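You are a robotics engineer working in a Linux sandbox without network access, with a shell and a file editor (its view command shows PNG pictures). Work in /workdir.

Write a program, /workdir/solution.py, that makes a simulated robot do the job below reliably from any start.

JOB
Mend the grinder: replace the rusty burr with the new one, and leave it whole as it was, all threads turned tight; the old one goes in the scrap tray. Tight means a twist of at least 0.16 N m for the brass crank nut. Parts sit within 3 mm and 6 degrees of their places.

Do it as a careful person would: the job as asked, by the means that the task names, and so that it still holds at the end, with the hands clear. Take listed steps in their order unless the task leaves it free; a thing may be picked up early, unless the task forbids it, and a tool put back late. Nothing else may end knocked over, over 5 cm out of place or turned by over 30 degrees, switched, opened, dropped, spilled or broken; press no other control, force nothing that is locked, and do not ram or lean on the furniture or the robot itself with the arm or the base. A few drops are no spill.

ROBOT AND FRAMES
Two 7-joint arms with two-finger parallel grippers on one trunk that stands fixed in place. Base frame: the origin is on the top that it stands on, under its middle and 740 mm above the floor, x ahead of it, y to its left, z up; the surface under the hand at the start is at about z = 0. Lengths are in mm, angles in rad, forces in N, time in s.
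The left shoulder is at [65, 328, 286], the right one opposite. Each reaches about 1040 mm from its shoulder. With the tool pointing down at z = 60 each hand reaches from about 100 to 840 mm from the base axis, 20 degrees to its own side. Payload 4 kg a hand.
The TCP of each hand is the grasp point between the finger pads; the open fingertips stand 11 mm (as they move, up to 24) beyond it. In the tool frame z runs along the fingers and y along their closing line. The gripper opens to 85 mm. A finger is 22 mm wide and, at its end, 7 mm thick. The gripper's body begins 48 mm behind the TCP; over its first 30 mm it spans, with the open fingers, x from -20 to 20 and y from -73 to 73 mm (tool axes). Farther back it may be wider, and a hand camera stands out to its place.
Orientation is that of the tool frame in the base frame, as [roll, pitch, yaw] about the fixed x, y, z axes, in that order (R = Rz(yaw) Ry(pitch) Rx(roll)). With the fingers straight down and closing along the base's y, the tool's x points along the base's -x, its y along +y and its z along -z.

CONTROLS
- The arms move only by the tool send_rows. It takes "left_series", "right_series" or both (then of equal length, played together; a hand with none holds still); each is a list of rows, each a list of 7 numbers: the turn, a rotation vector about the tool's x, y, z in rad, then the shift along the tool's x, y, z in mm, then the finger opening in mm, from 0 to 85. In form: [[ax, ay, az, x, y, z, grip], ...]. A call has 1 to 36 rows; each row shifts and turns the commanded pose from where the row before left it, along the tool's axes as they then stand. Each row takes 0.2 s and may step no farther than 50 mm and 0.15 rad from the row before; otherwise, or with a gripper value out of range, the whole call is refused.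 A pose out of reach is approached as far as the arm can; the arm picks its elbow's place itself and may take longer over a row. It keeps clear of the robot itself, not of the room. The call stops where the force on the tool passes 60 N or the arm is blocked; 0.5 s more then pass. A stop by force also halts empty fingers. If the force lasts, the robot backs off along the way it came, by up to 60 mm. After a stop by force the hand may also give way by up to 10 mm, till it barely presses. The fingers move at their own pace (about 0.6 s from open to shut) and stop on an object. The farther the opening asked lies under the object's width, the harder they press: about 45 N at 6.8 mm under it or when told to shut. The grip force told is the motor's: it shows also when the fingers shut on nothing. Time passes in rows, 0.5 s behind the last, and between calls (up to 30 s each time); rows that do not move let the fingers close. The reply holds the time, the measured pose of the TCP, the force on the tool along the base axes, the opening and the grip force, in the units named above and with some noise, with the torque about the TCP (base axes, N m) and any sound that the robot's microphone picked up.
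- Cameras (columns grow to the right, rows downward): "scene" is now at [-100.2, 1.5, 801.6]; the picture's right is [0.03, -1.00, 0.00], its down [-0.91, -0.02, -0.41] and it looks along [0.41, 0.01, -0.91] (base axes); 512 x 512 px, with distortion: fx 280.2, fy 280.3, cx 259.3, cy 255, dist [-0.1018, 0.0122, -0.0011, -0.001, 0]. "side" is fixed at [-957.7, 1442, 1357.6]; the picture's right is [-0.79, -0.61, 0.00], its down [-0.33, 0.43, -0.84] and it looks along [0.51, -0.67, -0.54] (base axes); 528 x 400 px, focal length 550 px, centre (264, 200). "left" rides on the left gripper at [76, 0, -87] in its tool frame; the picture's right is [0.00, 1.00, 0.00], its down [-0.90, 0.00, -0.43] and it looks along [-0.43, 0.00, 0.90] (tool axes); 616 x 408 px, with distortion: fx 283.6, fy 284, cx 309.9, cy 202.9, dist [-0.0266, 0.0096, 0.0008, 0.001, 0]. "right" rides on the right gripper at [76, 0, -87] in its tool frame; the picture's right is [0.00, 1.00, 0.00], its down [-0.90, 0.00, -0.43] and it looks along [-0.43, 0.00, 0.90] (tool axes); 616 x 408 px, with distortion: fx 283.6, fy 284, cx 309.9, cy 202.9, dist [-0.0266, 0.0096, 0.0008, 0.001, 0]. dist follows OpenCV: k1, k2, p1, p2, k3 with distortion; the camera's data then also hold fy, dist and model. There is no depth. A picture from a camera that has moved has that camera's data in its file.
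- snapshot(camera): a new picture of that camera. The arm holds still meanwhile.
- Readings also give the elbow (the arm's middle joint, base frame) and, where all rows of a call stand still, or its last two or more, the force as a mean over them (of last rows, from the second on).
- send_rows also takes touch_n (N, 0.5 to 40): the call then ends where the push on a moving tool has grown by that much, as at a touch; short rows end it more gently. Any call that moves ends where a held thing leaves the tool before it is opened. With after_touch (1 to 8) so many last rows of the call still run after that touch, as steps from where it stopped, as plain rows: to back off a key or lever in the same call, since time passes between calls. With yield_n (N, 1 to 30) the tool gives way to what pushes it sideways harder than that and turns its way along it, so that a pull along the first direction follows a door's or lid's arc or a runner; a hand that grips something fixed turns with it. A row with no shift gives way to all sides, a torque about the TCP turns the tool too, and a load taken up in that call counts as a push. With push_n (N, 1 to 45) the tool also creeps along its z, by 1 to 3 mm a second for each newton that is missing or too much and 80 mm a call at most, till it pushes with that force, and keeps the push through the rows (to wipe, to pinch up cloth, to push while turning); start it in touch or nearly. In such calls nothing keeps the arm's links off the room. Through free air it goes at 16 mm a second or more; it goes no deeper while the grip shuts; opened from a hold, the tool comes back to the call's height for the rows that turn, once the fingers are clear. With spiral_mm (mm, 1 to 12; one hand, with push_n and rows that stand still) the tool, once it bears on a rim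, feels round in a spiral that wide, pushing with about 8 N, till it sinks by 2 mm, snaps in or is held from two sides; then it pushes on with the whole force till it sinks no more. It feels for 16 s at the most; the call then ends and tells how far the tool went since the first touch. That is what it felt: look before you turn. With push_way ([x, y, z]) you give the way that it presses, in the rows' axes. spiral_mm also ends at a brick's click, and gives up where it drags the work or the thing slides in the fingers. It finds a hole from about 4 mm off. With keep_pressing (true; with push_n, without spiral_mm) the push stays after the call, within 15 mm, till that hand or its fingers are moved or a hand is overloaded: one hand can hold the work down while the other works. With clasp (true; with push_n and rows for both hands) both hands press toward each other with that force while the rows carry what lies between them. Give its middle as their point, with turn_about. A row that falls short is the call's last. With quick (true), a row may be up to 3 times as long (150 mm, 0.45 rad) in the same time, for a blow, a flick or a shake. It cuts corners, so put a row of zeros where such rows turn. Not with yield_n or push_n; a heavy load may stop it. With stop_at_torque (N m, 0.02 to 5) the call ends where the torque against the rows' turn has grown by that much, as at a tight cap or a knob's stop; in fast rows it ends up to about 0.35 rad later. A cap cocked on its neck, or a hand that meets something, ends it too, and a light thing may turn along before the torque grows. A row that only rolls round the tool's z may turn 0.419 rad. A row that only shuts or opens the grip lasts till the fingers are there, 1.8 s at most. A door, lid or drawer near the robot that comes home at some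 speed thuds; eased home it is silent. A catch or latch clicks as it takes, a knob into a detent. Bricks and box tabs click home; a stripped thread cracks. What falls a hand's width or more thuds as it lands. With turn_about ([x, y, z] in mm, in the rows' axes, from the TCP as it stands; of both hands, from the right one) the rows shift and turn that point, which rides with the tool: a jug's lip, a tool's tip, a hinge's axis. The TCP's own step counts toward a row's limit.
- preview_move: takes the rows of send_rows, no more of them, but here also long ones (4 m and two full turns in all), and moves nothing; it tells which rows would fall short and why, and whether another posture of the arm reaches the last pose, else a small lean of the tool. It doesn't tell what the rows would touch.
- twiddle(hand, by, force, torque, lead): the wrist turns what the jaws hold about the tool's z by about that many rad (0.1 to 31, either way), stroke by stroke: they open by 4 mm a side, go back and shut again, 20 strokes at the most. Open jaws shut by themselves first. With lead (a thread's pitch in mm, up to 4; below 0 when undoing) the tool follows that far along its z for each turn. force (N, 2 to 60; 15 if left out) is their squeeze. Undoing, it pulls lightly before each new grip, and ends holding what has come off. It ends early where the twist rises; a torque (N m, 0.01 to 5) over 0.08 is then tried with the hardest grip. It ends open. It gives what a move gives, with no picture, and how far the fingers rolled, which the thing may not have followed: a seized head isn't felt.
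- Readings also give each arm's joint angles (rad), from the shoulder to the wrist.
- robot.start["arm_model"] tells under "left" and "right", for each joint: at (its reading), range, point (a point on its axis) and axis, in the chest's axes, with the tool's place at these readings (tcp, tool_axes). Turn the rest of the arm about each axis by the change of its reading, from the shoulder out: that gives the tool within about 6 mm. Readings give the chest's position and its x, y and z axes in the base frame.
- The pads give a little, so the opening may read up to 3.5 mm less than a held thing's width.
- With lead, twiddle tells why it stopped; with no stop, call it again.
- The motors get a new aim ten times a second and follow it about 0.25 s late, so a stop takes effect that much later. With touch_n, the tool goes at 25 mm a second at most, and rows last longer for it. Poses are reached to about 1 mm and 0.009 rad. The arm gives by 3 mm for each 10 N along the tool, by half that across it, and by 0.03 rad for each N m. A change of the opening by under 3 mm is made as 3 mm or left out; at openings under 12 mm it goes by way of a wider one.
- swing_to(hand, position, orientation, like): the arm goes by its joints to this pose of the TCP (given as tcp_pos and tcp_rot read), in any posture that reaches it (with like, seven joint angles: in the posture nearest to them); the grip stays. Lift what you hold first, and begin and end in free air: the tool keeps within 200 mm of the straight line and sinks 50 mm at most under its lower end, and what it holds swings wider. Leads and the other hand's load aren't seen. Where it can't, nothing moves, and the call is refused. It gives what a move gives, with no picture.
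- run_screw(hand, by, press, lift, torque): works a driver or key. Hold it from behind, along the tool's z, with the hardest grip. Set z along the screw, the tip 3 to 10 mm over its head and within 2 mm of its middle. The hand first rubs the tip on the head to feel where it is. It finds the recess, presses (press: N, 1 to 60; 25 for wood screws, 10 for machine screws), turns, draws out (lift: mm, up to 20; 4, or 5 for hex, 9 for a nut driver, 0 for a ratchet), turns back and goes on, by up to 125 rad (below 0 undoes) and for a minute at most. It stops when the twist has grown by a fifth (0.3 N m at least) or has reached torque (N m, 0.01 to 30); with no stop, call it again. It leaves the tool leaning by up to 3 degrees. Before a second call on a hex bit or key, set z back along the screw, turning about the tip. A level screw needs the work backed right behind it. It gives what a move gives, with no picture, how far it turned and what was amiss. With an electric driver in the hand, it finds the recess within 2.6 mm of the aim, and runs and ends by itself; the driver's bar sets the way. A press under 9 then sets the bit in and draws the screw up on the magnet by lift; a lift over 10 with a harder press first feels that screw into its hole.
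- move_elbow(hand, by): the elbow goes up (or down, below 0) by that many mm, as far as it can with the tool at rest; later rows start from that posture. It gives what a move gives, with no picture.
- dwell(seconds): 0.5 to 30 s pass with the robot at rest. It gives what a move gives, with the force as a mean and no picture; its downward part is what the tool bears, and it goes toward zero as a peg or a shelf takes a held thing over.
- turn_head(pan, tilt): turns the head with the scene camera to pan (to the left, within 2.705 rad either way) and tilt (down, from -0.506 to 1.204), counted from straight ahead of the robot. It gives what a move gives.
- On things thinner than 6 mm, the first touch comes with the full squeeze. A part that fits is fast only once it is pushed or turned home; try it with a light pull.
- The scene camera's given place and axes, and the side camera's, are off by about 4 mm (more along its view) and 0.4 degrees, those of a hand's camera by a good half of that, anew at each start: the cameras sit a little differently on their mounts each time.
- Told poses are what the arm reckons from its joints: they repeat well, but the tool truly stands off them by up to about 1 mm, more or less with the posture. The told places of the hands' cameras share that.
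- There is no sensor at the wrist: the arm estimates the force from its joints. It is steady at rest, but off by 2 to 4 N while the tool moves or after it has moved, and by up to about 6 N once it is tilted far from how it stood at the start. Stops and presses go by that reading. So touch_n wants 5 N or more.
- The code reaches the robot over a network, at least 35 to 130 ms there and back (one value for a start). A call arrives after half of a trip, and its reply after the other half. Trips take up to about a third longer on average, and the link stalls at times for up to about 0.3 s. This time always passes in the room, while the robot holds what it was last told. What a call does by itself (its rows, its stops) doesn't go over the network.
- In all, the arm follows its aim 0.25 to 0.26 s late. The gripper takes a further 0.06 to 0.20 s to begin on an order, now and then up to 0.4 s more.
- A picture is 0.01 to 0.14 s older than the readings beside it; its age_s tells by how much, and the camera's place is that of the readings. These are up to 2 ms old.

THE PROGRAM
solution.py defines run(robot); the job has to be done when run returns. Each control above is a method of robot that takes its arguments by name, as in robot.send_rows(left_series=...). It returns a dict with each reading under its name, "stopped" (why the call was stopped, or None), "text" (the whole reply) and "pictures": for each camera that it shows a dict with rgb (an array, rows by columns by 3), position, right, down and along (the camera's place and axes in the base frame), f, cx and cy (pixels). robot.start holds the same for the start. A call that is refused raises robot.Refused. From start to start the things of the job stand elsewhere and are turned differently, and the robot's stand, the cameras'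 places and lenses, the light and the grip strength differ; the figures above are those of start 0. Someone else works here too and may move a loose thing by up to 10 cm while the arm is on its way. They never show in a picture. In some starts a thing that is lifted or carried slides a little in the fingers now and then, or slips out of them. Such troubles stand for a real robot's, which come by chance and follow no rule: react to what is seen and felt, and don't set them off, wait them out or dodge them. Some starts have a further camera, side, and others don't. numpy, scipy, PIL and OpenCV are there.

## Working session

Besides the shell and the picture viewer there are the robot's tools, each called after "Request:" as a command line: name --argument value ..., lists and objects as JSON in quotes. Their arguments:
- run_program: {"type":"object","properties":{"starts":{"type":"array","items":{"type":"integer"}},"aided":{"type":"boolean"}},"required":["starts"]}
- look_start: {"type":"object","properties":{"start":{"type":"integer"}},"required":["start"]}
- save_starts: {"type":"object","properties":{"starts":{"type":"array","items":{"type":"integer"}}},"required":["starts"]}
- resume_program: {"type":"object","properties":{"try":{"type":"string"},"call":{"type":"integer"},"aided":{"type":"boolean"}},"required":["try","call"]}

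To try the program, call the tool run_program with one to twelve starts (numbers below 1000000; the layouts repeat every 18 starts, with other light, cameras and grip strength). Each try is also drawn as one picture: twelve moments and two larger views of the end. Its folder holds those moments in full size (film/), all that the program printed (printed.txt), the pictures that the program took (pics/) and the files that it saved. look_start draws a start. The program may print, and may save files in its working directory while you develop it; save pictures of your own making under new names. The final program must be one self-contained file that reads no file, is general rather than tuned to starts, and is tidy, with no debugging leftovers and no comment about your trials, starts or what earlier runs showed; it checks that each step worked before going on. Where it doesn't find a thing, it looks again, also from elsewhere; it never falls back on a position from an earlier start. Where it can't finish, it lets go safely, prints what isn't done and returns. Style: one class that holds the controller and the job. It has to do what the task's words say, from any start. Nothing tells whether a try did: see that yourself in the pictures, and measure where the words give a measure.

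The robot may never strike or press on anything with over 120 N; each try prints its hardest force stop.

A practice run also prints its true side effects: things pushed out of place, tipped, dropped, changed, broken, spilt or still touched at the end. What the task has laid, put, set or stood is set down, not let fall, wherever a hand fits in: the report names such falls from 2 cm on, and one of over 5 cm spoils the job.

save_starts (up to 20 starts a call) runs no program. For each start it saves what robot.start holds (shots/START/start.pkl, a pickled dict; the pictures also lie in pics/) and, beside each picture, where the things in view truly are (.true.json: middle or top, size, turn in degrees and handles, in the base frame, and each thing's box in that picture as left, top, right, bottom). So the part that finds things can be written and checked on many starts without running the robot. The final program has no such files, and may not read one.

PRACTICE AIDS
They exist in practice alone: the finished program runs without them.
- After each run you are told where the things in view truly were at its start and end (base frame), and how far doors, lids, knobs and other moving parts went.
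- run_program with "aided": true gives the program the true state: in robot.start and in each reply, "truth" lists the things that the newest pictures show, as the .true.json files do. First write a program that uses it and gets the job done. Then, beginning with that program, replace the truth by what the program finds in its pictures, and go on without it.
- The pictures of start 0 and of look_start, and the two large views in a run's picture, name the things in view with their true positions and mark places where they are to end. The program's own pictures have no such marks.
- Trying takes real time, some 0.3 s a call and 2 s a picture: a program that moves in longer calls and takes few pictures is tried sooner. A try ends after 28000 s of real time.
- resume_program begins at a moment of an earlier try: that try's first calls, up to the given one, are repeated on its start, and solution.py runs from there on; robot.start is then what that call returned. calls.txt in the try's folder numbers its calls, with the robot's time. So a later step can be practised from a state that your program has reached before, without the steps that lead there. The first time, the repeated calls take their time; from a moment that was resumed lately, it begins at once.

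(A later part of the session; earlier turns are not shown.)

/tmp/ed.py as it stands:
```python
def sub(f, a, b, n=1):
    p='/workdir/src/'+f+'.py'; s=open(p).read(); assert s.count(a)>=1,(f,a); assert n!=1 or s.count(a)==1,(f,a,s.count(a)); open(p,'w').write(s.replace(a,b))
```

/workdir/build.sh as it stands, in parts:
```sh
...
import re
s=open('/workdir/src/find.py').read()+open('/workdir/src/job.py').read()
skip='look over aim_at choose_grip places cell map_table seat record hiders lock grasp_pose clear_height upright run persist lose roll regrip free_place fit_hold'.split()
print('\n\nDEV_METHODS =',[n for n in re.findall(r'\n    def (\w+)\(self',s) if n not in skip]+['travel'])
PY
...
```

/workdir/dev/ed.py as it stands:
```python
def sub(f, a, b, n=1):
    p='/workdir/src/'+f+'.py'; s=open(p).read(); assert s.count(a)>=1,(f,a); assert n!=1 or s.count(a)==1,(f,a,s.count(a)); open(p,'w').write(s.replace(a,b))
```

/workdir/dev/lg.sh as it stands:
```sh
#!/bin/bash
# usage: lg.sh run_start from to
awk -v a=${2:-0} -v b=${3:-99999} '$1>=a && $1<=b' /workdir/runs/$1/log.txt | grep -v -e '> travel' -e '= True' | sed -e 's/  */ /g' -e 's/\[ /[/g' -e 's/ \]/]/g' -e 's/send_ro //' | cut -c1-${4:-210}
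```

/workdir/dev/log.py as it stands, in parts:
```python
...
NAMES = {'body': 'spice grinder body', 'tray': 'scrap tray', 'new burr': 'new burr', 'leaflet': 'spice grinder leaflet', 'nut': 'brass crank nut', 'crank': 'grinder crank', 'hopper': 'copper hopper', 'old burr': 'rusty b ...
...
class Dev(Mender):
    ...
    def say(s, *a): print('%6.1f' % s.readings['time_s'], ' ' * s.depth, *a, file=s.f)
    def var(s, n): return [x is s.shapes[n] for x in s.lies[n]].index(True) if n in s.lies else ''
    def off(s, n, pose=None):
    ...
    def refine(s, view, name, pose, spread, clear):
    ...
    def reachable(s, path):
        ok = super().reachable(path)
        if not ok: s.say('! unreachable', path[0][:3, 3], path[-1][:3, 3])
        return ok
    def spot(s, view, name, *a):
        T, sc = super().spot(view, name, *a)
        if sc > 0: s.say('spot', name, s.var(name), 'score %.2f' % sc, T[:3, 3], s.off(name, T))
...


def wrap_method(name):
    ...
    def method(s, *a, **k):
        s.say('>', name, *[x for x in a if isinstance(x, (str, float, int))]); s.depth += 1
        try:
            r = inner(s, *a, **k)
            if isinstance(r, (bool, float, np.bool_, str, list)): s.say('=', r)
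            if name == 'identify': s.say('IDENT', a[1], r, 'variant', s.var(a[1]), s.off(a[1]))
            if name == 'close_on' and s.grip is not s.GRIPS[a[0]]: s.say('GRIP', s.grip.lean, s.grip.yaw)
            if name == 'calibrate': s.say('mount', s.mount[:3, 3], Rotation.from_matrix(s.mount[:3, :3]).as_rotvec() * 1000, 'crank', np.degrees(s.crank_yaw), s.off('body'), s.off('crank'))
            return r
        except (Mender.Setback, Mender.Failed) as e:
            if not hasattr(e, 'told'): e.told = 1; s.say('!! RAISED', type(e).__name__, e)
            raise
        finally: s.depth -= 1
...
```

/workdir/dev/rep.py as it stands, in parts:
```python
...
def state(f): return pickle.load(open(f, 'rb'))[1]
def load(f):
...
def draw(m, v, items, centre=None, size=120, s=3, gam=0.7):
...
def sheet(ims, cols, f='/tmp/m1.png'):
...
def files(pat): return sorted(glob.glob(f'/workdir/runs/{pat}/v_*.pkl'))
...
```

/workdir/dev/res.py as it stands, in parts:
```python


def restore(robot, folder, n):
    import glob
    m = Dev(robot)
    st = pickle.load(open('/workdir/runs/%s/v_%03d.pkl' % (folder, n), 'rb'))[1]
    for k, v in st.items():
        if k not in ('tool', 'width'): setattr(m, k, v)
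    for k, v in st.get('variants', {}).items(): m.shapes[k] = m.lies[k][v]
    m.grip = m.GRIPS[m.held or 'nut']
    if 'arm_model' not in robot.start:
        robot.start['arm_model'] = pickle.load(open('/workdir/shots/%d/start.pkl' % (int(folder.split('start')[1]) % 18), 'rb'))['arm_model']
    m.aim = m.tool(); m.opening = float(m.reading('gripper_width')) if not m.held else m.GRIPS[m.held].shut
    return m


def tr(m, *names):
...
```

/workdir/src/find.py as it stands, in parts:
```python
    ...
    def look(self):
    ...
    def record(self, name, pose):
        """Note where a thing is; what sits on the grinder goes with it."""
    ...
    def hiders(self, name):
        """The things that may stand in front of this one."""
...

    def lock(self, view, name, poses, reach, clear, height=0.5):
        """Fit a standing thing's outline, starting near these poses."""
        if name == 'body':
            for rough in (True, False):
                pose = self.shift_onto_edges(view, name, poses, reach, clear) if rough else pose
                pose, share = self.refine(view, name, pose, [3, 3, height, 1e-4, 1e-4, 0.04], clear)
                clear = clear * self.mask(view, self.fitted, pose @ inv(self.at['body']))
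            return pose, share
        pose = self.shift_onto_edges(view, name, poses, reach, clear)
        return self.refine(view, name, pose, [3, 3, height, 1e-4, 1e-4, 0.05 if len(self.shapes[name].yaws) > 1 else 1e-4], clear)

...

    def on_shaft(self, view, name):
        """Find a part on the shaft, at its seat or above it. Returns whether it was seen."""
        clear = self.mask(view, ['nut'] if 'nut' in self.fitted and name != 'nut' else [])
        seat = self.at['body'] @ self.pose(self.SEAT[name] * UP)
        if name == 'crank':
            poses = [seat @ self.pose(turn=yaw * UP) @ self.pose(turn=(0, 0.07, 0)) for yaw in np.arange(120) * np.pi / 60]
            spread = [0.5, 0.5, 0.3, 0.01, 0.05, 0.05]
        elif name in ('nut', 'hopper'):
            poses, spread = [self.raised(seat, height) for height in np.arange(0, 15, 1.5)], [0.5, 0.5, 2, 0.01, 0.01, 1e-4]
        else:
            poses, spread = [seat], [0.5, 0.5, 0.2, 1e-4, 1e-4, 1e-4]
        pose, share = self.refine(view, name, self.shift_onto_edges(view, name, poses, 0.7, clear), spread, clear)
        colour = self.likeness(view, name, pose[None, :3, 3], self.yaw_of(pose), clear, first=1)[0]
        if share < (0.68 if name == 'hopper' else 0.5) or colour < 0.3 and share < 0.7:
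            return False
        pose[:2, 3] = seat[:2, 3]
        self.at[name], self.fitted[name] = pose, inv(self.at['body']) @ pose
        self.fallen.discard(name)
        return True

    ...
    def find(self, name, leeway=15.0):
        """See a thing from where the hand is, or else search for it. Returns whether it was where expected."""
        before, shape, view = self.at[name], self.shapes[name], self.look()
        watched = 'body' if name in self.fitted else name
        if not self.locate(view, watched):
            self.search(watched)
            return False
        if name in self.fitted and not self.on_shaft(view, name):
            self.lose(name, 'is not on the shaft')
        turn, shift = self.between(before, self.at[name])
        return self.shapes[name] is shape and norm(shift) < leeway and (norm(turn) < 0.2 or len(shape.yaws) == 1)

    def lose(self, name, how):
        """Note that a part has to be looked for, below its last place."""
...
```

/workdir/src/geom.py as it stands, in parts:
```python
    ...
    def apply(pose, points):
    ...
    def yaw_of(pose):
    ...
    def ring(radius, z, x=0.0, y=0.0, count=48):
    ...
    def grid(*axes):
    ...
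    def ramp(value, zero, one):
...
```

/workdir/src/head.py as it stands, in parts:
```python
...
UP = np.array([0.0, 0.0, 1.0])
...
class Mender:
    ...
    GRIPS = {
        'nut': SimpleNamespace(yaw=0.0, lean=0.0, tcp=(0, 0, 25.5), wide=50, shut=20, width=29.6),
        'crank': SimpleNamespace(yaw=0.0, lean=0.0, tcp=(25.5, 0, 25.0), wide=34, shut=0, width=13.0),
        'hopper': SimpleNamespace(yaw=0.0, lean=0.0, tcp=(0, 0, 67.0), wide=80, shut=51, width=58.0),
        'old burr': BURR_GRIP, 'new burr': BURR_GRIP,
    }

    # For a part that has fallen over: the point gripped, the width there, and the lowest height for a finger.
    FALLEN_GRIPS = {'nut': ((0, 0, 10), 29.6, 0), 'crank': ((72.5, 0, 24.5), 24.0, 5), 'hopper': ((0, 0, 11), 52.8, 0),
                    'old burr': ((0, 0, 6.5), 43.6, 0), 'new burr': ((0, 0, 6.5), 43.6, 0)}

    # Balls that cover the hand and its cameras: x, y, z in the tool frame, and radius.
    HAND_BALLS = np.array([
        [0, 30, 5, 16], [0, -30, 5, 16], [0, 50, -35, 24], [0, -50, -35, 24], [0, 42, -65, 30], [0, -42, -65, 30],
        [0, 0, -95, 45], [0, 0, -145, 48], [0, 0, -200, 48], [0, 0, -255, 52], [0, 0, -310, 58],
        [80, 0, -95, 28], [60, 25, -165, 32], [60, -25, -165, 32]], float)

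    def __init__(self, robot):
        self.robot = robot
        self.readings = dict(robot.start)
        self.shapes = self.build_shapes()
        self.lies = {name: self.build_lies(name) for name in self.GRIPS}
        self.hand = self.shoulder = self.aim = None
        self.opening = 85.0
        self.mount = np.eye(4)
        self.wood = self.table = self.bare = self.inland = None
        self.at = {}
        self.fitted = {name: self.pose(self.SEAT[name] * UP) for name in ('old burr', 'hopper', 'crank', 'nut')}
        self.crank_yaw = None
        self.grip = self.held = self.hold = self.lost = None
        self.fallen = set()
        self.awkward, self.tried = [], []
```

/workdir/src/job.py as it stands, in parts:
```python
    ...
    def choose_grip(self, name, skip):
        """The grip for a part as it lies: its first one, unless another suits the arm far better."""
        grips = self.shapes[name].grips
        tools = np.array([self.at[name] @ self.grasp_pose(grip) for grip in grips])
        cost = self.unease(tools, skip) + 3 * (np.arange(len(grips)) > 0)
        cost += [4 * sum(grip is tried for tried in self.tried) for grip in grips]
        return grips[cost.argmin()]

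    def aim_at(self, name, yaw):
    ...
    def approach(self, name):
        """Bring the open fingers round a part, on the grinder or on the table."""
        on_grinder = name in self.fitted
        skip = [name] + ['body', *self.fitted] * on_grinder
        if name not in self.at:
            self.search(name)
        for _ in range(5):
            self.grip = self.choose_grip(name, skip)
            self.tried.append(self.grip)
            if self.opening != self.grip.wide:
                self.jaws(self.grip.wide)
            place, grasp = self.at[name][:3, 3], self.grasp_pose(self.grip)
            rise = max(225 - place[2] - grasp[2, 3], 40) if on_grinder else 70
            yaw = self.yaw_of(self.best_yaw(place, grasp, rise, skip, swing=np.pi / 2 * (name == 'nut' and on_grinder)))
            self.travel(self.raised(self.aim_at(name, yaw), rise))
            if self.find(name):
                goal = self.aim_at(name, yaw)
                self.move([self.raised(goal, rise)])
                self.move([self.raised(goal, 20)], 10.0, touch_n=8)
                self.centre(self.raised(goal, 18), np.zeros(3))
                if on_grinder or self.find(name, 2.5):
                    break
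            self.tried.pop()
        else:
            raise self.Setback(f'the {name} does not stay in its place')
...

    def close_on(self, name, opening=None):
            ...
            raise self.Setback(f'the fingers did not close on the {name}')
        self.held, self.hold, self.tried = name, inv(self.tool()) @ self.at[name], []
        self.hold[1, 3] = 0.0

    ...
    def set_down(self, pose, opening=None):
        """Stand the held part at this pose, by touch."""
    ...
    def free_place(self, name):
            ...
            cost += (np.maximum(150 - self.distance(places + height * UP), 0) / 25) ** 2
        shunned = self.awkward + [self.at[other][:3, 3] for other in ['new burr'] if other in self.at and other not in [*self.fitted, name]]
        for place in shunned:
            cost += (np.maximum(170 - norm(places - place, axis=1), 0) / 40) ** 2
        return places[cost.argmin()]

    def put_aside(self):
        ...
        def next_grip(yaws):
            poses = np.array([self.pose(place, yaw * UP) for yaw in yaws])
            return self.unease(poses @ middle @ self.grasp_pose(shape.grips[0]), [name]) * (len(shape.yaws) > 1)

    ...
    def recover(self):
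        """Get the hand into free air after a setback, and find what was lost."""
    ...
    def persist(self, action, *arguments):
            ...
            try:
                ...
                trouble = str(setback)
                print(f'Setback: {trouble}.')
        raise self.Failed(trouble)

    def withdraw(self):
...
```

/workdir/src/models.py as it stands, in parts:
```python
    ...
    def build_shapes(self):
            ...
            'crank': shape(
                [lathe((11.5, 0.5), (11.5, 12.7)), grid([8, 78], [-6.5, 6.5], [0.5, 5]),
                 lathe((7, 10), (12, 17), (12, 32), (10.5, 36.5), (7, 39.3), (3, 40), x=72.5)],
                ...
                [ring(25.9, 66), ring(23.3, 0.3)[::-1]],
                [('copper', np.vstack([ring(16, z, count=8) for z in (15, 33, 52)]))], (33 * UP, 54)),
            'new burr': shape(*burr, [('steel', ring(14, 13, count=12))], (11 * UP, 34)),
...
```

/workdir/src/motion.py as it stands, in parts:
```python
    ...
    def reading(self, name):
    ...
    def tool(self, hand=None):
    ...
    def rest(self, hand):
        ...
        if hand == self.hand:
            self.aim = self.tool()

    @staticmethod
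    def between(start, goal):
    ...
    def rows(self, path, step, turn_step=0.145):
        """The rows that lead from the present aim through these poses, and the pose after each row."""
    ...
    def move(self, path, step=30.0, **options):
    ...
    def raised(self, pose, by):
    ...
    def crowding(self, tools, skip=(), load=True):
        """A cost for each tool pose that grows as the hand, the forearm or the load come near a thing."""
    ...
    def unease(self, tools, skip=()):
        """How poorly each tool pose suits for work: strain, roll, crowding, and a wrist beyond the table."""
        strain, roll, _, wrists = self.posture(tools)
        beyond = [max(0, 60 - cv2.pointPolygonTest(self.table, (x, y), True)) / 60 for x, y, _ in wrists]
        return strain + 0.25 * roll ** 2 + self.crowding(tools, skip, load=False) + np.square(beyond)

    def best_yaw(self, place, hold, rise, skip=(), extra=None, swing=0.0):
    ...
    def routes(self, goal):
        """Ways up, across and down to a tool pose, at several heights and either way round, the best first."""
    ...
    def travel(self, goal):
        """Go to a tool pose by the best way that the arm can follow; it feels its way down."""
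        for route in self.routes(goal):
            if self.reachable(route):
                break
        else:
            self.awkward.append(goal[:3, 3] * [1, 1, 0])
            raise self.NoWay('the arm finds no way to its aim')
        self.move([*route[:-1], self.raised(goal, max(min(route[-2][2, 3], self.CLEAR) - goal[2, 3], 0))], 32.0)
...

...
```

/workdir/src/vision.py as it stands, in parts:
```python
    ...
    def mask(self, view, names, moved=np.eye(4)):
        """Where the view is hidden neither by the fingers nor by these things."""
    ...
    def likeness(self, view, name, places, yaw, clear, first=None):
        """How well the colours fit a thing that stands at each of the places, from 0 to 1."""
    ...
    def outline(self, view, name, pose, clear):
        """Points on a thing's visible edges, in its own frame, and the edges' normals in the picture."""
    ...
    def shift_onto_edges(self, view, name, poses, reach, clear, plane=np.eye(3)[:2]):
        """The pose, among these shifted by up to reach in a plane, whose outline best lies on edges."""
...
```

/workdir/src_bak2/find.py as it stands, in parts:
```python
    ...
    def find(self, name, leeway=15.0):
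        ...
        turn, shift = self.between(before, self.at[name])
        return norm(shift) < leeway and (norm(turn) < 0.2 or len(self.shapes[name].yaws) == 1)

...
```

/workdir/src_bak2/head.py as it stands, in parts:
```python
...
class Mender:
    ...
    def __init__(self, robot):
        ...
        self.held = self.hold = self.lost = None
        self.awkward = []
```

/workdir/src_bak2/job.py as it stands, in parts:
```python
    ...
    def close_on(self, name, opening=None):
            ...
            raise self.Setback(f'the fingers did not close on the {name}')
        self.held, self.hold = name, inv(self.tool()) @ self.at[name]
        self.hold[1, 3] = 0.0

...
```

View /tmp/m1.png

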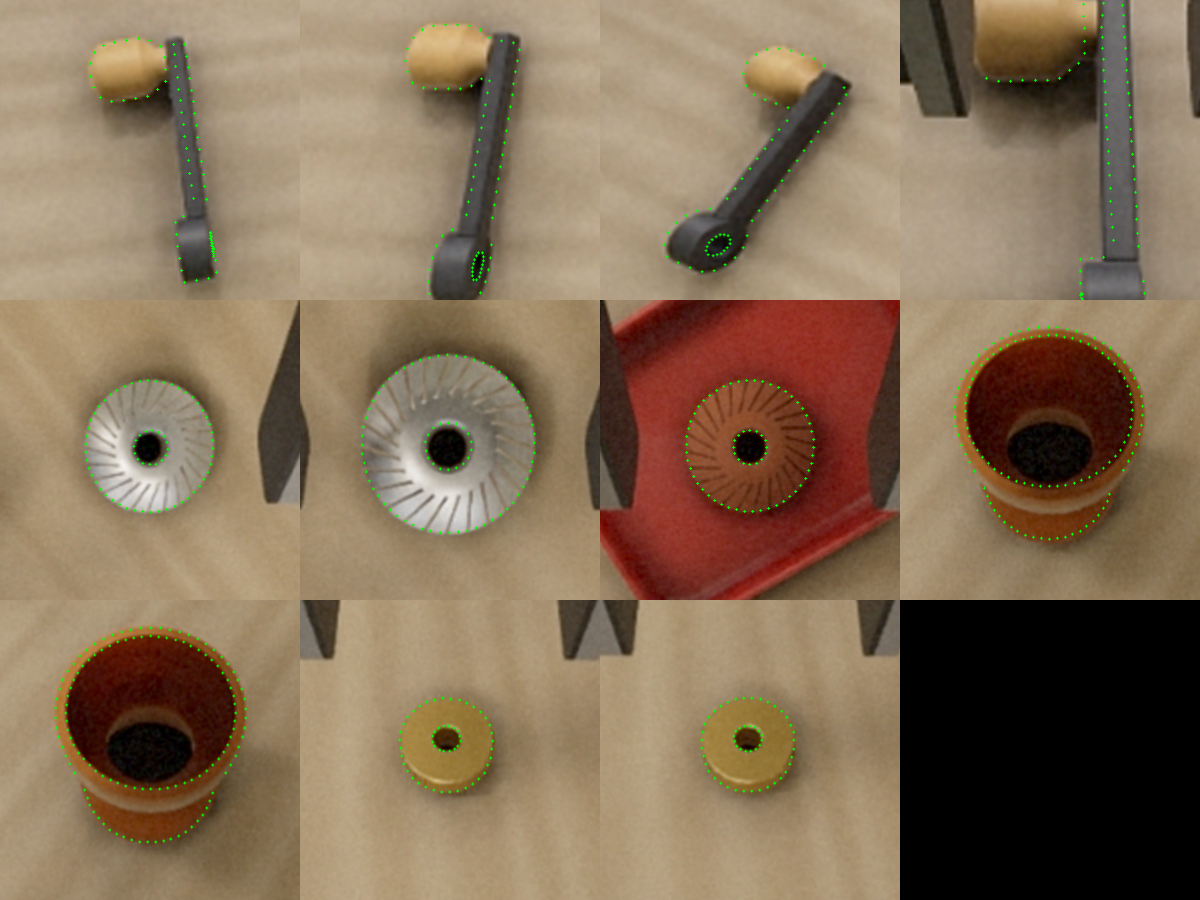

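```bash
cd /workdir && python3 - <<'E'
exec(open('/tmp/ed.py').read())
sub('models','grid([8, 78], [-6.5, 6.5], [0.5, 5])','grid([8, 78], [-6.5, 6.5], [0.5, 6.8])')
sub('models','''for z in (15, 33, 52)]))], (33 * UP, 54)),''','''for z in (15, 33, 52)])),
                 ('no wood', ring(24, 4, count=12)), ('no wood', ring(27, 62, count=12))], (33 * UP, 54)),''')
sub('head','24.0, 5)','24.0, 7)')
s=open('/workdir/src/find.py').read()
a=s.index('    def lock('); b=s.index('    def on_shaft(')
s=s[:a]+'''    def lock(self, view, name, poses, reach, clear):
        """Fit a standing thing's outline, starting near these poses. Returns its pose and the share that fits."""
        pose = self.shift_onto_edges(view, name, poses, reach, clear)
        height = 3.0 if self.crank_yaw is None else 0.6
        if name == 'body':
            for _ in range(2):
                pose, share = self.refine(view, name, pose, [3, 3, height, 1e-4, 1e-4, 0.04], clear)
                clear = clear * self.mask(view, self.fitted, pose @ inv(self.at['body']))
            return pose, share
        return self.refine(view, name, pose, [3, 3, height, 1e-4, 1e-4, 1e-4 if self.is_round(name) else 0.05], clear)

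    def is_round(self, name):
        return len(self.shapes[name].yaws) == 1

    def sight(self, view, name, places, clear):
        """Find a thing among the places by its colours, and then fit its outline."""
        pose, score = self.spot(view, name, places, 5.0, clear)
        if score < 0.08:
            return pose, 0.0
        turns = np.arange(-4, 5) * 0.05 if name in ('tray', 'crank') else self.shapes[name].yaws
        reach = 12 if name in ('body', 'tray', 'hopper') else 8
        return self.lock(view, name, [pose @ self.pose(turn=turn * UP) for turn in turns], reach, clear)

    def over(self, name, places, half):
        """Which of the places lie over a thing's level top of this half length and width."""
        if name not in self.at:
            return np.zeros(len(places), bool)
        return (np.abs(self.apply(inv(self.at[name]), places)[:, :2]) < half).all(1)

    def identify(self, view, name, places):
        """Find a part that has fallen, any way up, on the table, in the tray or on the grinder's plate."""
        in_tray, on_plate = self.over('tray', places, (58, 43)), self.over('body', places, 60)
        best = (0.0, self.shapes[name], None)
        for height, chosen in ((0.0, ~(in_tray | on_plate)), (self.TRAY_FLOOR, in_tray), (self.PLATE, on_plate)):
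            clear = self.mask(view, [other for other in self.hiders(name) if other != 'body' or height < self.PLATE])
            for shape in self.lies[name]:
                self.shapes[name] = shape
                pose, share = self.sight(view, name, places[chosen] + height * UP, clear)
                if share > best[0]:
                    best = (share, shape, pose)
        share, self.shapes[name], pose = best
        return pose, share

    def locate(self, view, name, reach=140.0):
        """Find the grinder, or a loose thing, within reach of where it was. Returns whether it was seen."""
        clear = self.mask(view, self.hiders(name))
        places = self.places(7 if name in ('body', 'tray') else 4)
        if name in self.at:
            places = places[norm(places[:, :2] - self.at[name][:2, 3], axis=1) < reach]
        if name in self.at and name not in self.fallen:
            pose, share = self.lock(view, name, [self.at[name]], 4, clear)
            if share > 0.8 or share > 0.55 and self.colour_fit(view, name, pose, clear) > 0.1:
                self.record(name, pose)
                return True
        pose, share = self.identify(view, name, places) if name in self.fallen else self.sight(view, name, places, clear)
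        if share > 0.5:
            self.record(name, pose)
        return share > 0.5

    def colour_fit(self, view, name, pose, clear, first=None):
        return self.likeness(view, name, pose[None, :3, 3], self.yaw_of(pose), clear, first)[0]

'''+s[b:]
open('/workdir/src/find.py','w').write(s)
sub('find',"self.likeness(view, name, pose[None, :3, 3], self.yaw_of(pose), clear, first=1)[0]","self.colour_fit(view, name, pose, clear, first=1)")
sub('find',"len(shape.yaws) == 1)","self.is_round(name))")
sub('job',"len(self.shapes[name].yaws) == 1","self.is_round(name)")
sub('job',"(len(shape.yaws) > 1)","(not self.is_round(name))")
p='/workdir/dev/log.py'; s=open(p).read()
s=s.replace("s.say('IDENT', a[1], r, 'variant', s.var(a[1]), s.off(a[1]))","s.say('IDENT', a[1], '%.2f' % r[1], 'variant', s.var(a[1]), s.off(a[1], r[0]) if r[1] else '')")
open(p,'w').write(s)
E
sed -i "s/skip='look /skip='look is_round colour_fit sight /" build.sh; ./build.sh dev
cat > /tmp/a.py <<'E'
exec(open('/workdir/dev/rep.py').read())
import collections
res=collections.defaultdict(list)
for f in files('029_start'+sys.argv[1]):
    st=state(f)
    if st['tool'] is None or st['held'] or st['crank_yaw'] is None: continue
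    for name in ('new burr','old burr','hopper','nut','crank'):
        t=st['truth'].get(NAMES[name])
        if not t or t['tilt']>5 or t['centre'][2]>40 or name not in st['at'] or norm(st['tool'][:2,3]-t['centre'][:2])>70: continue
        m,v=load(f); m.fallen={name}
        ok=m.locate(v,name); e=off(m,name)
        res[name].append(ok and var(m,name)==0 and norm(e)<4.5)
        if not res[name][-1]: print(f[-22:],name,ok,var(m,name),e,v.camera[:3,3])
print({k:(sum(v),len(v)) for k,v in res.items()})
E
python3 /tmp/a.py '[157]' & python3 /tmp/a.py '1[2357]'; wait
```

```text
{'nut': (np.int64(10), 10), 'crank': (np.int64(10), 10), 'hopper': (np.int64(10), 10), 'old burr': (np.int64(3), 3), 'new burr': (np.int64(7), 7)}
{'nut': (np.int64(9), 9), 'crank': (np.int64(9), 9), 'hopper': (np.int64(10), 10), 'old burr': (np.int64(3), 3), 'new burr': (np.int64(6), 6)}
```

```bash
cd /workdir && grep " 174.0 s" runs/029_start4/calls.txt; grep " 376.0 s" runs/029_start12/calls.txt; grep " 468.6 s" runs/029_start14/calls.txt; cat > /tmp/x.py <<'E'

def run(robot):
    t = robot.start['time_s']
    folder, n, name = min([('029_start4', 8, 'nut', 174), ('029_start12', 30, 'old burr', 376), ('029_start14', 35, 'crank', 468)], key=lambda c: abs(c[3] - t))[:3]
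    m = restore(robot, folder, n)
    m.at[name] = m.tool() @ m.hold
    try: m.lose(name, 'fell')
    except m.Setback: pass
    try:
        m.recover()
        m.persist(m.install if name == 'crank' else m.remove, name)
    except Exception as e: print('EXC', repr(e)); m.say('!! EXC', traceback.format_exc())
    print(tr(m, name))
E
cat dev/res.py /tmp/x.py > /tmp/x2.py; ./build.sh dev /tmp/x2.py
```

```text
101 174.0 s send_rows
222 376.0 s send_rows
244 468.6 s send_rows
```

Request:
resume_program --try "029_start4" --call 101 --aided true

```text
start 4: the program ran to its end; ended at 239 s after 53 calls; force stops 0; side effects: none; picture: runs/031_start4/film.png
truly, at the start (base frame, mm): spice grinder body middle [537.0, -209.0, 86.0], turned -3.0 degrees; new burr middle [491.0, -90.0, 11.0], turned -62.0 degrees; copper hopper middle [537.0, -209.0, 105.0], turned -3.0 degrees; grinder crank middle [575.0, -211.0, 162.0], turned -3.0 degrees; brass crank nut middle [537.0, -209.0, 166.0], turned -3.0 degrees; rusty burr middle [537.0, -209.0, 86.0], turned -3.0 degrees; scrap tray top [825.0, -56.0, 4.0], turned 8.0 degrees; spice grinder leaflet middle [730.0, 181.0, 133.0], turned 6.0 degrees; scrap tray middle [825.0, -56.0, 11.0], turned 8.0 degrees
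truly, at the end (base frame, mm): 
Setback: the nut has slipped out of the fingers.
Setback: the arm finds no way to its aim.
Setback: the arm finds no way to its aim.
Setback: the arm finds no way to its aim.
Setback: the arm finds no way to its aim.
Setback: the arm finds no way to its aim.
Setback: the arm finds no way to its aim.
EXC Failed('the arm finds no way to its aim')
nut [354.0, 31.0, 88.0] y-18.0 t180
```

```bash
cd /workdir && dev/lg.sh 031_start4 0 225 170 | grep -v -e '> locate' -e '> identify' -e spot -e refine | head -60
```

```text
 174.0 > recover
 175.0 !! MOVED brass crank nut [536.0, -208.0, 206.0] -> [354.0, 31.0, 8.0] -18.0 180
 175.0 #1 1 [373.8 14.1 142.2] w 31.8 F [0.6 1.1 2.5] q [0.4 0.7 -0.7 1.7 0.5 1. -0.4] ez 620 
 179.4 #2 13 15 [373.9 14.2 240.5] w 31.8 F [0.9 0.1 -0.3] q [0.4 0.5 -0.8 1.5 0.4 1.2 -0.3] ez 649 
 180.6 #3 1 [373.9 14.3 240.5] w 85.0 F [0.8 0.1 -0.3] q [0.4 0.5 -0.8 1.5 0.4 1.2 -0.3] ez 649 
 180.6 > seek nut
 180.6 > search nut
 180.6 > glance nut
 180.6 > overlook
 181.8 #4 3 [373.7 14.1 269.3] w 85.0 F [-0.2 0.4 1.6] q [0.4 0.5 -0.8 1.4 0.4 1.3 -0.3] ez 654 
 181.8 #5 PIC 1
 181.8 IDENT nut 0.91 variant 0 est-true [-0.7 1.2 -0.5] tilt 180
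 181.8 > remove nut
 181.8 > take nut
 181.8 > approach nut
 183.8 #6 1 [373.6 14.1 269.1] w 50.4 F [-0.2 0.4 1.5] q [0.4 0.5 -0.8 1.4 0.4 1.3 -0.3] ez 654 
 185.0 #7 3 [353. 32.7 269.4] w 50.4 F [-0.5 0.2 0.9] q [0.4 0.5 -0.8 1.4 0.4 1.3 -0.3] ez 653 
 192.5 #8 18 12 [352.4 32. 95.2] w 50.4 F [0.8 0.8 1.4] q [0.5 0.7 -0.7 1.7 0.6 0.9 -0.5] ez 602 
 192.5 > find nut
 192.5 #9 PIC 2
 192.5 IDENT nut 0.83 variant 2 est-true [-0.1 1.5 -0.5] tilt 180
 192.5 = False
 194.3 #10 1 [352.6 32. 95.5] w 47.2 F [0.9 0.8 1.4] q [0.5 0.7 -0.7 1.7 0.6 0.9 -0.5] ez 602 
 196.6 #11 8 [357.1 41.2 97.] w 47.2 F [-0.4 -0.7 1.6] q [0.7 1.1 -0.6 1. 0.5 1.8 -0.1] ez 471 
 196.6 > find nut
 196.6 #12 PIC 3
 196.6 IDENT nut 0.75 variant 2 est-true [-0.2 1.1 -0.5] tilt 180
 197.9 #13 1 [357.1 41.3 96.7] w 47.2 F [0.6 -1.2 0.9] q [0.8 1.1 -0.6 1. 0.5 1.8 -0.1] ez 469 
 200.4 #14 5 8 [356.8 40.6 46.8] w 47.2 F [0.9 -0.9 3.2] q [0.8 1.2 -0.6 1. 0.6 1.7 -0.1] ez 443 
 201.2 #15 1 [357.4 40.8 45.4] w 47.2 F [0.8 -0.3 2.5] q [0.8 1.2 -0.6 1. 0.6 1.7 -0.1] ez 443 
 201.9 #16 1 [357.2 40.6 44.9] w 47.2 F [0.7 -0.6 2.4] q [0.8 1.2 -0.6 1. 0.6 1.7 -0.1] ez 443 
 201.9 > find nut 2.5
 201.9 #17 PIC 4
 201.9 IDENT nut 0.93 variant 2 est-true [-0.4 1.1 -0.4] tilt 180
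 204.2 #18 6 7 [356.2 40.9 26.9] w 47.2 F [1.3 -0.2 2.1] q [0.8 1.2 -0.6 1. 0.6 1.7 -0.1] ez 432 
 204.2 > close_on nut
 205.8 #19 1 [356.1 41. 27.1] w 30.1 F [1.2 -0.3 2.4] q [0.8 1.2 -0.6 1. 0.6 1.7 -0.1] ez 432 
 205.8 GRIP -0.6 0.0
 207.8 #20 7 [356.9 40. 107.4] w 30.1 F [0.9 -1.9 0.6] q [0.7 1.1 -0.6 1. 0.5 1.8 -0.1] ez 476 est-true [-0.3 0.4 -0.1] tilt 180 
 207.8 > put_aside
 210.9 #21 26 [372.6 26.7 107.3] w 21.3 F [-0.8 0.2 -1.] q [0.3 1.2 -0.9 1.1 0.5 1.6 0.7] ez 460 est-true [7. -4.6 1.1] tilt 180 stopped in row 12 (right hand): the held 
 210.9 !! RAISED Setback the nut has slipped out of the fingers
 210.9 > recover
 211.8 #22 1 [372.6 26.8 107.2] w 33.6 F [-0.7 0.3 -1.] q [0.3 1.2 -0.9 1.1 0.5 1.6 0.7] ez 460 
 217.7 #23 17 15 [371.8 27.2 240.7] w 33.6 F [0.9 -0.3 1.2] q [0.4 1. -1. 0.9 0.4 1.9 0.7] ez 518 
 218.8 #24 1 [371.7 27.2 240.8] w 85.0 F [0.8 -0.3 1.3] q [0.4 1. -1. 0.9 0.4 1.9 0.7] ez 516 
 218.8 > seek nut
 218.8 > search nut
 218.8 > glance nut
 218.8 > overlook
 223.0 #25 18 [359.1 14.2 271.1] w 85.0 F [1. -0.5 0.6] q [0.4 0.5 -0.8 1.5 0.3 1.3 -0.3] ez 657 
 223.0 #26 PIC 5
 223.0 IDENT nut 0.90 variant 2 est-true [-46.7 42.6 -80.5] tilt 180
 223.0 > remove nut
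 223.0 > take nut
 223.0 > approach nut
```

```bash
cd /workdir && dev/lg.sh 031_start4 223 232 170 | head -20; grep "#21" runs/031_start4/log.txt | cut -c150-400;  cat > /tmp/a.py <<'E'
exec(open('/workdir/dev/rep.py').read())
ims=[]
for n in (3,4,5):
    m,v=load('/workdir/runs/031_start4/v_%03d.pkl'%n); m.locate(v,'nut',np.inf)
    ims.append(draw(m,v,[('nut',m.at['nut'])],m.at['nut'][:3,3],200,2)); print(m.at['nut'][:3,3])
sheet(ims,3)
E
python3 /tmp/a.py
```

```text
 223.0 #25 18 [359.1 14.2 271.1] w 85.0 F [1. -0.5 0.6] q [0.4 0.5 -0.8 1.5 0.3 1.3 -0.3] ez 657 
 223.0 #26 PIC 5
 223.0 > locate nut inf
 223.0 > identify nut
 223.0 spot nut 0 score 1.00 [304.2 74.1 0.] est-true [-49.8 43.1 -80.5] tilt 180
 223.0 refine nut 0 share 0.67 [307. 74. -0.] tilt 0.0 est-true [-47. 43. -80.5] tilt 180
 223.0 spot nut 1 score 1.00 [314.6 71.6 0.] est-true [-36.9 40.1 -72.9] tilt 180
 223.0 refine nut 1 share 0.38 [306.8 75.1 -0.] tilt 0.0 est-true [-49.7 44.3 -72.9] tilt 180
 223.0 spot nut 2 score 1.00 [303.1 74.1 0.] est-true [-50.9 43.1 -80.5] tilt 180
 223.0 refine nut 2 share 0.90 [307.3 73.6 0.] tilt 0.0 est-true [-46.7 42.6 -80.5] tilt 180
 223.0 IDENT nut 0.90 variant 2 est-true [-46.7 42.6 -80.5] tilt 180
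 223.0 > remove nut
 223.0 > take nut
 223.0 > approach nut
 225.1 #27 1 [359.1 14.2 270.8] w 47.2 F [1. -0.5 0.6] q [0.4 0.5 -0.8 1.5 0.3 1.3 -0.3] ez 658 
 225.1 ! unreachable [359.2 14.2 270.] [311.9 81.5 97.2]
 225.1 !! RAISED NoWay the arm finds no way to its aim
 225.1 > recover
 226.1 #28 1 [359.1 14.2 270.7] w 59.1 F [1. -0.5 0.7] q [0.4 0.5 -0.8 1.5 0.3 1.3 -0.3] ez 658 
 226.9 #29 1 15 [359.1 14.2 270.8] w 59.1 F [1. -0.5 0.7] q [0.4 0.5 -0.8 1.5 0.3 1.3 -0.3] ez 658 
 180 stopped in row 12 (right hand): the held thing left the tool; the commanded pose is now the measured one
[353.8  32.1   0. ]
[353.6  32.1   0.1]
[307.3  73.6   0. ]
```

View /tmp/m1.png

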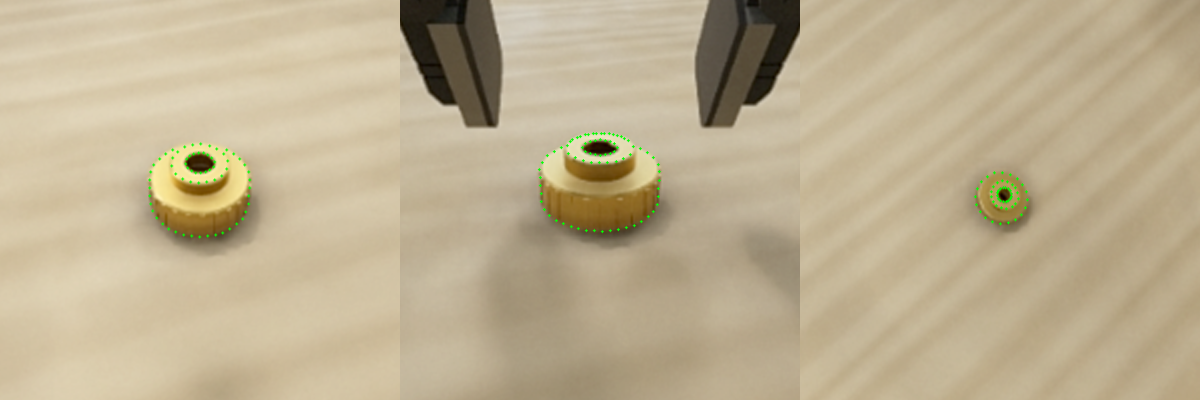

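View /workdir/runs/031_start4/film.png

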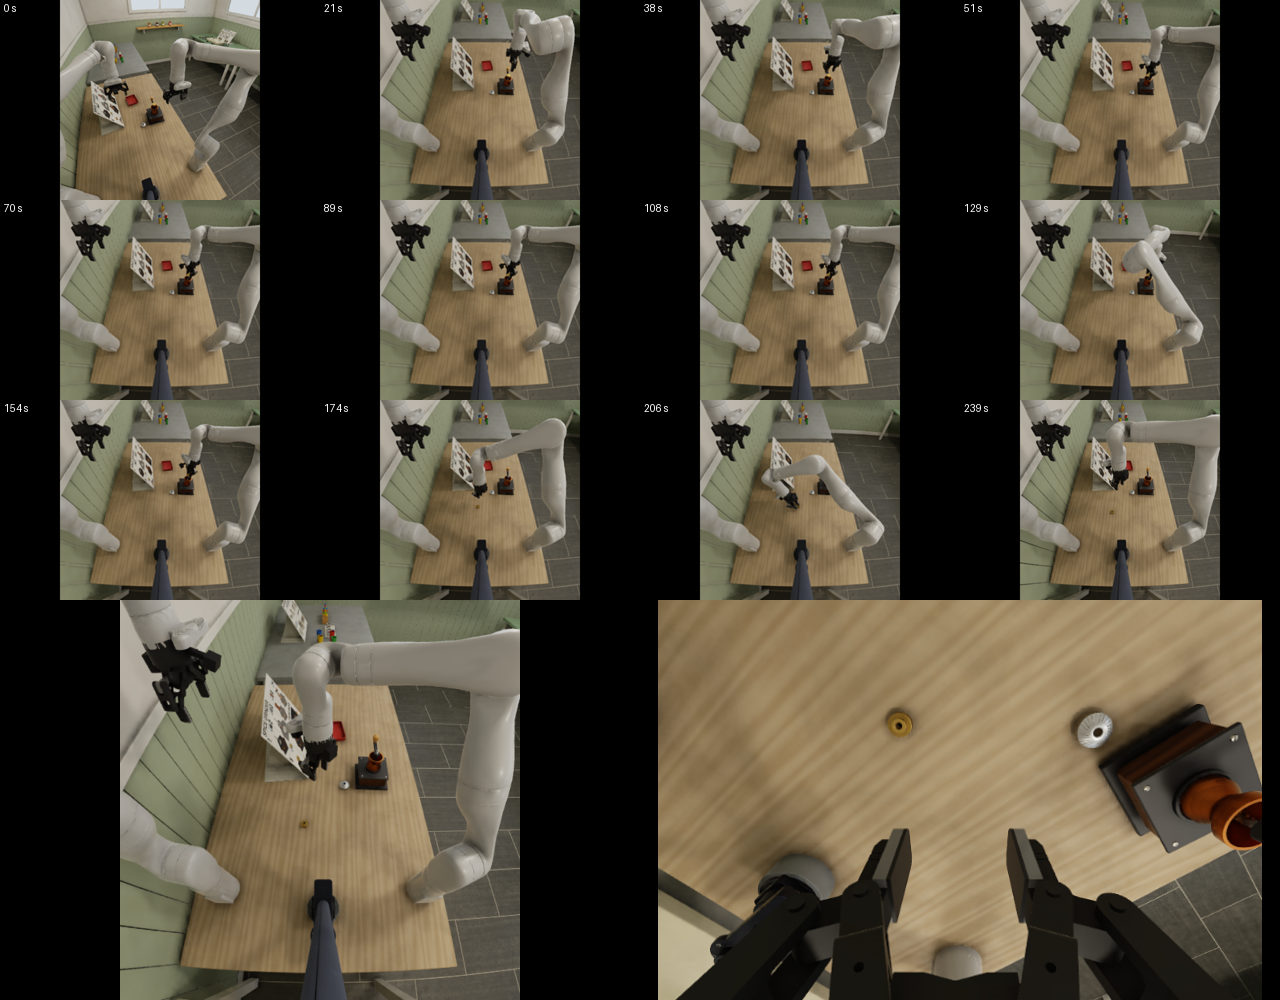

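```bash
cd /workdir && python3 - <<'E'
exec(open('/tmp/ed.py').read())
sub('head','''        self.awkward, self.tried = [], []
''','''        self.awkward = []
''')
sub('head','self.hand = self.shoulder = self.aim = None','self.hand = self.shoulder = self.aim = self.goal = None')
sub('motion','''        """How poorly each tool pose suits for work: strain, roll, crowding, and a wrist beyond the table."""
''','''        """How poorly each tool pose suits for work.

        That takes in strain, roll, crowding, a wrist beyond the table, and likeness to poses that gave trouble.
        """
''')
sub('motion','''        return strain + 0.25 * roll ** 2 + self.crowding(tools, skip, load=False) + np.square(beyond)
''','''        cost = strain + 0.25 * roll ** 2 + self.crowding(tools, skip, load=False) + np.square(beyond)
        for pose in self.awkward:
            near = norm(tools[:, :2, 3] - pose[:2, 3], axis=1) < 60
            cost += 6 * near * self.ramp((tools[:, :3, :3] * pose[:3, :3]).sum((1, 2)), 2, 3)
        return cost
''')
sub('motion','''        for route in self.routes(goal):
''','''        self.goal = goal
        for route in self.routes(goal):
''')
sub('motion','''            self.awkward.append(goal[:3, 3] * [1, 1, 0])
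''','')
sub('job','''        cost = self.unease(tools, skip) + 3 * (np.arange(len(grips)) > 0)
        cost += [4 * sum(grip is tried for tried in self.tried) for grip in grips]
        return grips[cost.argmin()]
''','''        return grips[(self.unease(tools, skip) + 3 * (np.arange(len(grips)) > 0)).argmin()]
''')
sub('job','''            self.tried.append(self.grip)
''','')
sub('job','''            self.tried.pop()
''','')
sub('job','''self.held, self.hold, self.tried = name, inv(self.tool()) @ self.at[name], []''','''self.held, self.hold = name, inv(self.tool()) @ self.at[name]''')
sub('job','''        shunned = self.awkward + [self.at[other][:3, 3] for other in ['new burr'] if other in self.at and other not in [*self.fitted, name]]
        for place in shunned:
            cost += (np.maximum(170 - norm(places - place, axis=1), 0) / 40) ** 2
''','''        waiting = 'new burr' in self.at and 'new burr' not in (*self.fitted, name)
        for pose in self.awkward + ([self.at['new burr']] if waiting else []):
            cost += (np.maximum(170 - norm(places[:, :2] - pose[:2, 3], axis=1), 0) / 40) ** 2
''')
sub('job','''                print(f'Setback: {trouble}.')
''','''                print(f'Setback: {trouble}.')
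                self.awkward.append(self.goal)
''')
sub('job','''        self.aim = self.tool()

    def remove''','''        self.aim = self.goal = self.tool()

    def remove''')
p='/workdir/dev/log.py'; s=open(p).read()
s=s.replace("""        ok = super().reachable(path)
        if not ok: s.say('! unreachable', path[0][:3, 3], path[-1][:3, 3])
""","""        ok = super().reachable(path)
        if not ok:
            p = [path[0], *path[1:-2:1 + len(path) // 30], *path[-2:]]
            s.say('! unreachable', path[0][:3, 3], path[-1][:3, 3], 'z', path[-1][:3, 2].round(2).tolist(), len(p), s.robot.preview_move(**{s.hand + '_series': s.rows(p, 900.0, 3.0)[0]})['text'][29:160])
""")
open(p,'w').write(s)
p='/workdir/dev/res.py'; s=open(p).read()
s=s.replace("m.aim = m.tool();","m.aim = m.goal = m.tool();")
open(p,'w').write(s)
E
cat > /tmp/x.py <<'E'

def run(robot):
    name = 'nut'
    m = restore(robot, '029_start4', 8)
    m.at[name] = m.tool() @ m.hold
    try: m.lose(name, 'fell')
    except m.Setback: pass
    m.recover()
    g = m.lies[name][2].grips[0]; tcp = g.tcp.copy()
    for ahead, shut in ((0, 21.6), (0, 27), (3, 21.6), (0, 21.6), (0, 27), (3, 21.6)):
        g.tcp = tcp + [ahead, 0, 0]; g.shut = shut
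        try:
            m.persist(m.approach, name)
            if m.var(name) != 2: print('variant', m.var(name)); break
            m.close_on(name); w = [m.reading('gripper_width')]
            low = m.aim; m.move([m.raised(low, 40)], 12.); w.append(m.reading('gripper_width'))
            start = m.aim
            for a in (0.5, 1.0, 1.57, 0.8, 0):
                m.move([start @ m.pose(turn=(0, a, 0))]); w.append(m.reading('gripper_width'))
            m.look(); print(ahead, shut, np.array(w), tr(m, name), m.off(name))
            m.set_down(m.pose(m.at[name][:3, 3] * [1, 1, 0], m.yaw_of(m.at[name]) * UP))
        except m.Setback as e:
            print(ahead, shut, np.array(w), 'SETBACK', e); m.recover()
E
cat dev/res.py /tmp/x.py > /tmp/x2.py; ./build.sh dev /tmp/x2.py
```

```text
(no output)
```

Request:
resume_program --try "029_start4" --call 101 --aided true

```text
start 4: the program crashed; ended at 391 s after 126 calls; force stops 0; side effects: none; picture: runs/032_start4/film.png
truly, at the start (base frame, mm): spice grinder body middle [537.0, -209.0, 86.0], turned -3.0 degrees; new burr middle [491.0, -90.0, 11.0], turned -62.0 degrees; copper hopper middle [537.0, -209.0, 105.0], turned -3.0 degrees; grinder crank middle [575.0, -211.0, 162.0], turned -3.0 degrees; brass crank nut middle [537.0, -209.0, 166.0], turned -3.0 degrees; rusty burr middle [537.0, -209.0, 86.0], turned -3.0 degrees; scrap tray top [825.0, -56.0, 4.0], turned 8.0 degrees; spice grinder leaflet middle [730.0, 181.0, 133.0], turned 6.0 degrees; scrap tray middle [825.0, -56.0, 11.0], turned 8.0 degrees
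truly, at the end (base frame, mm): spice grinder body middle [537.0, -209.0, 86.0], turned -3.0 degrees; new burr middle [492.0, -90.0, 11.0], turned -62.0 degrees; copper hopper middle [537.0, -209.0, 105.0], turned -3.0 degrees; grinder crank middle [575.0, -211.0, 162.0], turned -3.0 degrees; brass crank nut middle [475.0, -54.0, 15.0], turned -163.0 degrees; scrap tray top [825.0, -56.0, 4.0], turned 8.0 degrees; spice grinder leaflet middle [730.0, 181.0, 133.0], turned 6.0 degrees; scrap tray middle [825.0, -56.0, 11.0], turned 8.0 degrees
Setback: the arm finds no way to its aim.
Setback: the nut does not stay in its place.
Setback: the nut does not stay in its place.
Setback: the nut does not stay in its place.
Setback: the arm finds no way to its aim.
Setback: the nut does not stay in its place.
Setback: the nut does not stay in its place.
Traceback (most recent call last):
  File "solution.py", line 1446, in run
    m.persist(m.approach, name)
    ~~~~~~~~~^^^^^^^^^^^^^^^^^^
  File "solution.py", line 1303, in persist
    raise self.Failed(trouble)
<run_path>.Mender.Failed: the nut does not stay in its place
```

```bash
cd /workdir && dev/lg.sh 032_start4 180 262 230 | grep -v -e '> locate' -e '> identify' -e spot -e refine -e PIC -e '> find' | head -70
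```

```text
 180.2 #9 1 [372.7 13.8 269.6] w 47.2 F [0.3 -0.8 -0.2] q [0.4 0.5 -0.8 1.5 0.4 1.3 -0.3] ez 654 
 184.8 #10 20 [469.7 -49.5 269.7] w 47.2 F [0.5 -0.3 0.1] q [-0. 0.8 -1.4 1.3 0.8 1.6 2.1] ez 572 
 192.2 #11 18 12 [469.1 -49.4 98.5] w 47.2 F [0.2 0.8 1.7] q [-0. 1. -1.2 1.6 1. 1.2 1.9] ez 506 
 192.2 IDENT nut 0.61 variant 1 est-true [0.3 0.6 0.] tilt 90
 192.2 = False
 195.8 #13 13 [470.6 -37.2 98.3] w 47.2 F [0.3 -0.3 2.1] q [0.6 1. -0.6 1.3 0.9 1.6 0.5] ez 510 
 195.8 IDENT nut 0.67 variant 1 est-true [7.9 2.6 0.1] tilt 90
 195.8 = False
 199.4 #15 13 [497.9 -45.4 98.7] w 47.2 F [0.1 -0.1 0.8] q [0.4 1.3 -0.5 0.6 0.3 1.9 -0.3] ez 421 
 199.4 IDENT nut 0.73 variant 1 est-true [-0.9 0.9 0.1] tilt 90
 199.4 = False
 203.1 #17 13 [469.6 -36.5 98.6] w 47.2 F [1.4 -0.6 2.2] q [0.6 1. -0.6 1.3 0.9 1.6 0.5] ez 510 
 203.1 IDENT nut 0.49 variant 0 est-true [0.1 -1.7 -7.4] tilt 90
 203.1 = False
 203.1 > search nut
 203.1 > glance nut
 203.1 > overlook
 207.9 #19 19 [472.8 -51. 270.4] w 47.2 F [0.7 -1.4 1.7] q [0.2 0.6 -0.8 1.3 0.4 1.4 0.1] ez 638 
 207.9 IDENT nut 0.65 variant 1 est-true [0.1 0.2 0.1] tilt 90
 207.9 = False
 212.4 #21 16 [469.9 -38.5 269.3] w 47.2 F [0.8 -0.2 2.1] q [0.6 0.8 -0.7 1.1 0.9 1.8 0.7] ez 581 
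 219.8 #22 18 12 [469.9 -39.1 97.5] w 47.2 F [2.4 -0.6 0.1] q [0.6 1. -0.6 1.3 0.9 1.5 0.5] ez 513 
 219.8 IDENT nut 0.55 variant 0 est-true [0.4 -1.8 -7.5] tilt 90
 219.8 = False
 219.8 !! RAISED Setback the nut does not stay in its place
 219.8 > recover
 221.3 #24 1 [469.9 -39.2 97.4] w 59.1 F [2.4 -0.6 0.1] q [0.6 1. -0.6 1.3 0.9 1.5 0.5] ez 513 
 227.6 #25 18 15 [470. -38.9 240.4] w 59.1 F [1.6 -0.1 0.5] q [0.6 0.8 -0.7 1.2 0.9 1.8 0.7] ez 573 
 227.6 > approach nut
 228.6 #26 1 [469.8 -39.4 240.1] w 50.4 F [1.8 0. 0.7] q [0.6 0.8 -0.7 1.2 0.9 1.8 0.7] ez 573 
 234.2 #27 25 [475.7 -56.1 240.1] w 50.4 F [0.1 -0.1 -0.1] q [0.4 0.5 -0.2 1.4 0.1 1.2 -1.9] ez 653 
 240.6 #28 15 12 [474.7 -56.4 95.4] w 50.4 F [0.7 0.2 0.9] q [0.5 0.7 -0.2 1.6 0.2 0.8 -1.9] ez 612 
 240.6 IDENT nut 0.68 variant 1 est-true [-0.6 1.2 0.1] tilt 90
 240.6 = False
 242.3 #30 1 [474.9 -56.2 95.7] w 47.2 F [0.8 0.1 0.7] q [0.5 0.7 -0.2 1.6 0.2 0.8 -1.9] ez 612 
 247.7 #31 24 [470.1 -37.5 97.4] w 47.2 F [0.4 -1.6 1.7] q [0.6 1. -0.6 1.3 0.9 1.6 0.5] ez 509 
 247.7 IDENT nut 0.58 variant 1 est-true [7.7 2.8 0.1] tilt 90
 247.7 = False
 251.3 #33 13 [498.2 -44.4 96.9] w 47.2 F [1.3 -0.8 1.4] q [0.4 1.3 -0.5 0.6 0.3 1.9 -0.3] ez 418 
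 251.3 IDENT nut 0.53 variant 1 est-true [-0.3 1.2 0.2] tilt 90
 251.3 = False
 255.0 #35 13 [469.8 -37.2 97.3] w 47.2 F [1.2 -0.2 2.2] q [0.6 1. -0.6 1.3 0.9 1.6 0.5] ez 513 
 255.0 IDENT nut 0.60 variant 0 est-true [0.3 -2.1 -7.5] tilt 90
 255.0 = False
 256.6 #37 1 [469.6 -37.2 97.1] w 50.4 F [1. 0. 2.1] q [0.6 1. -0.6 1.3 0.9 1.6 0.5] ez 513 
```

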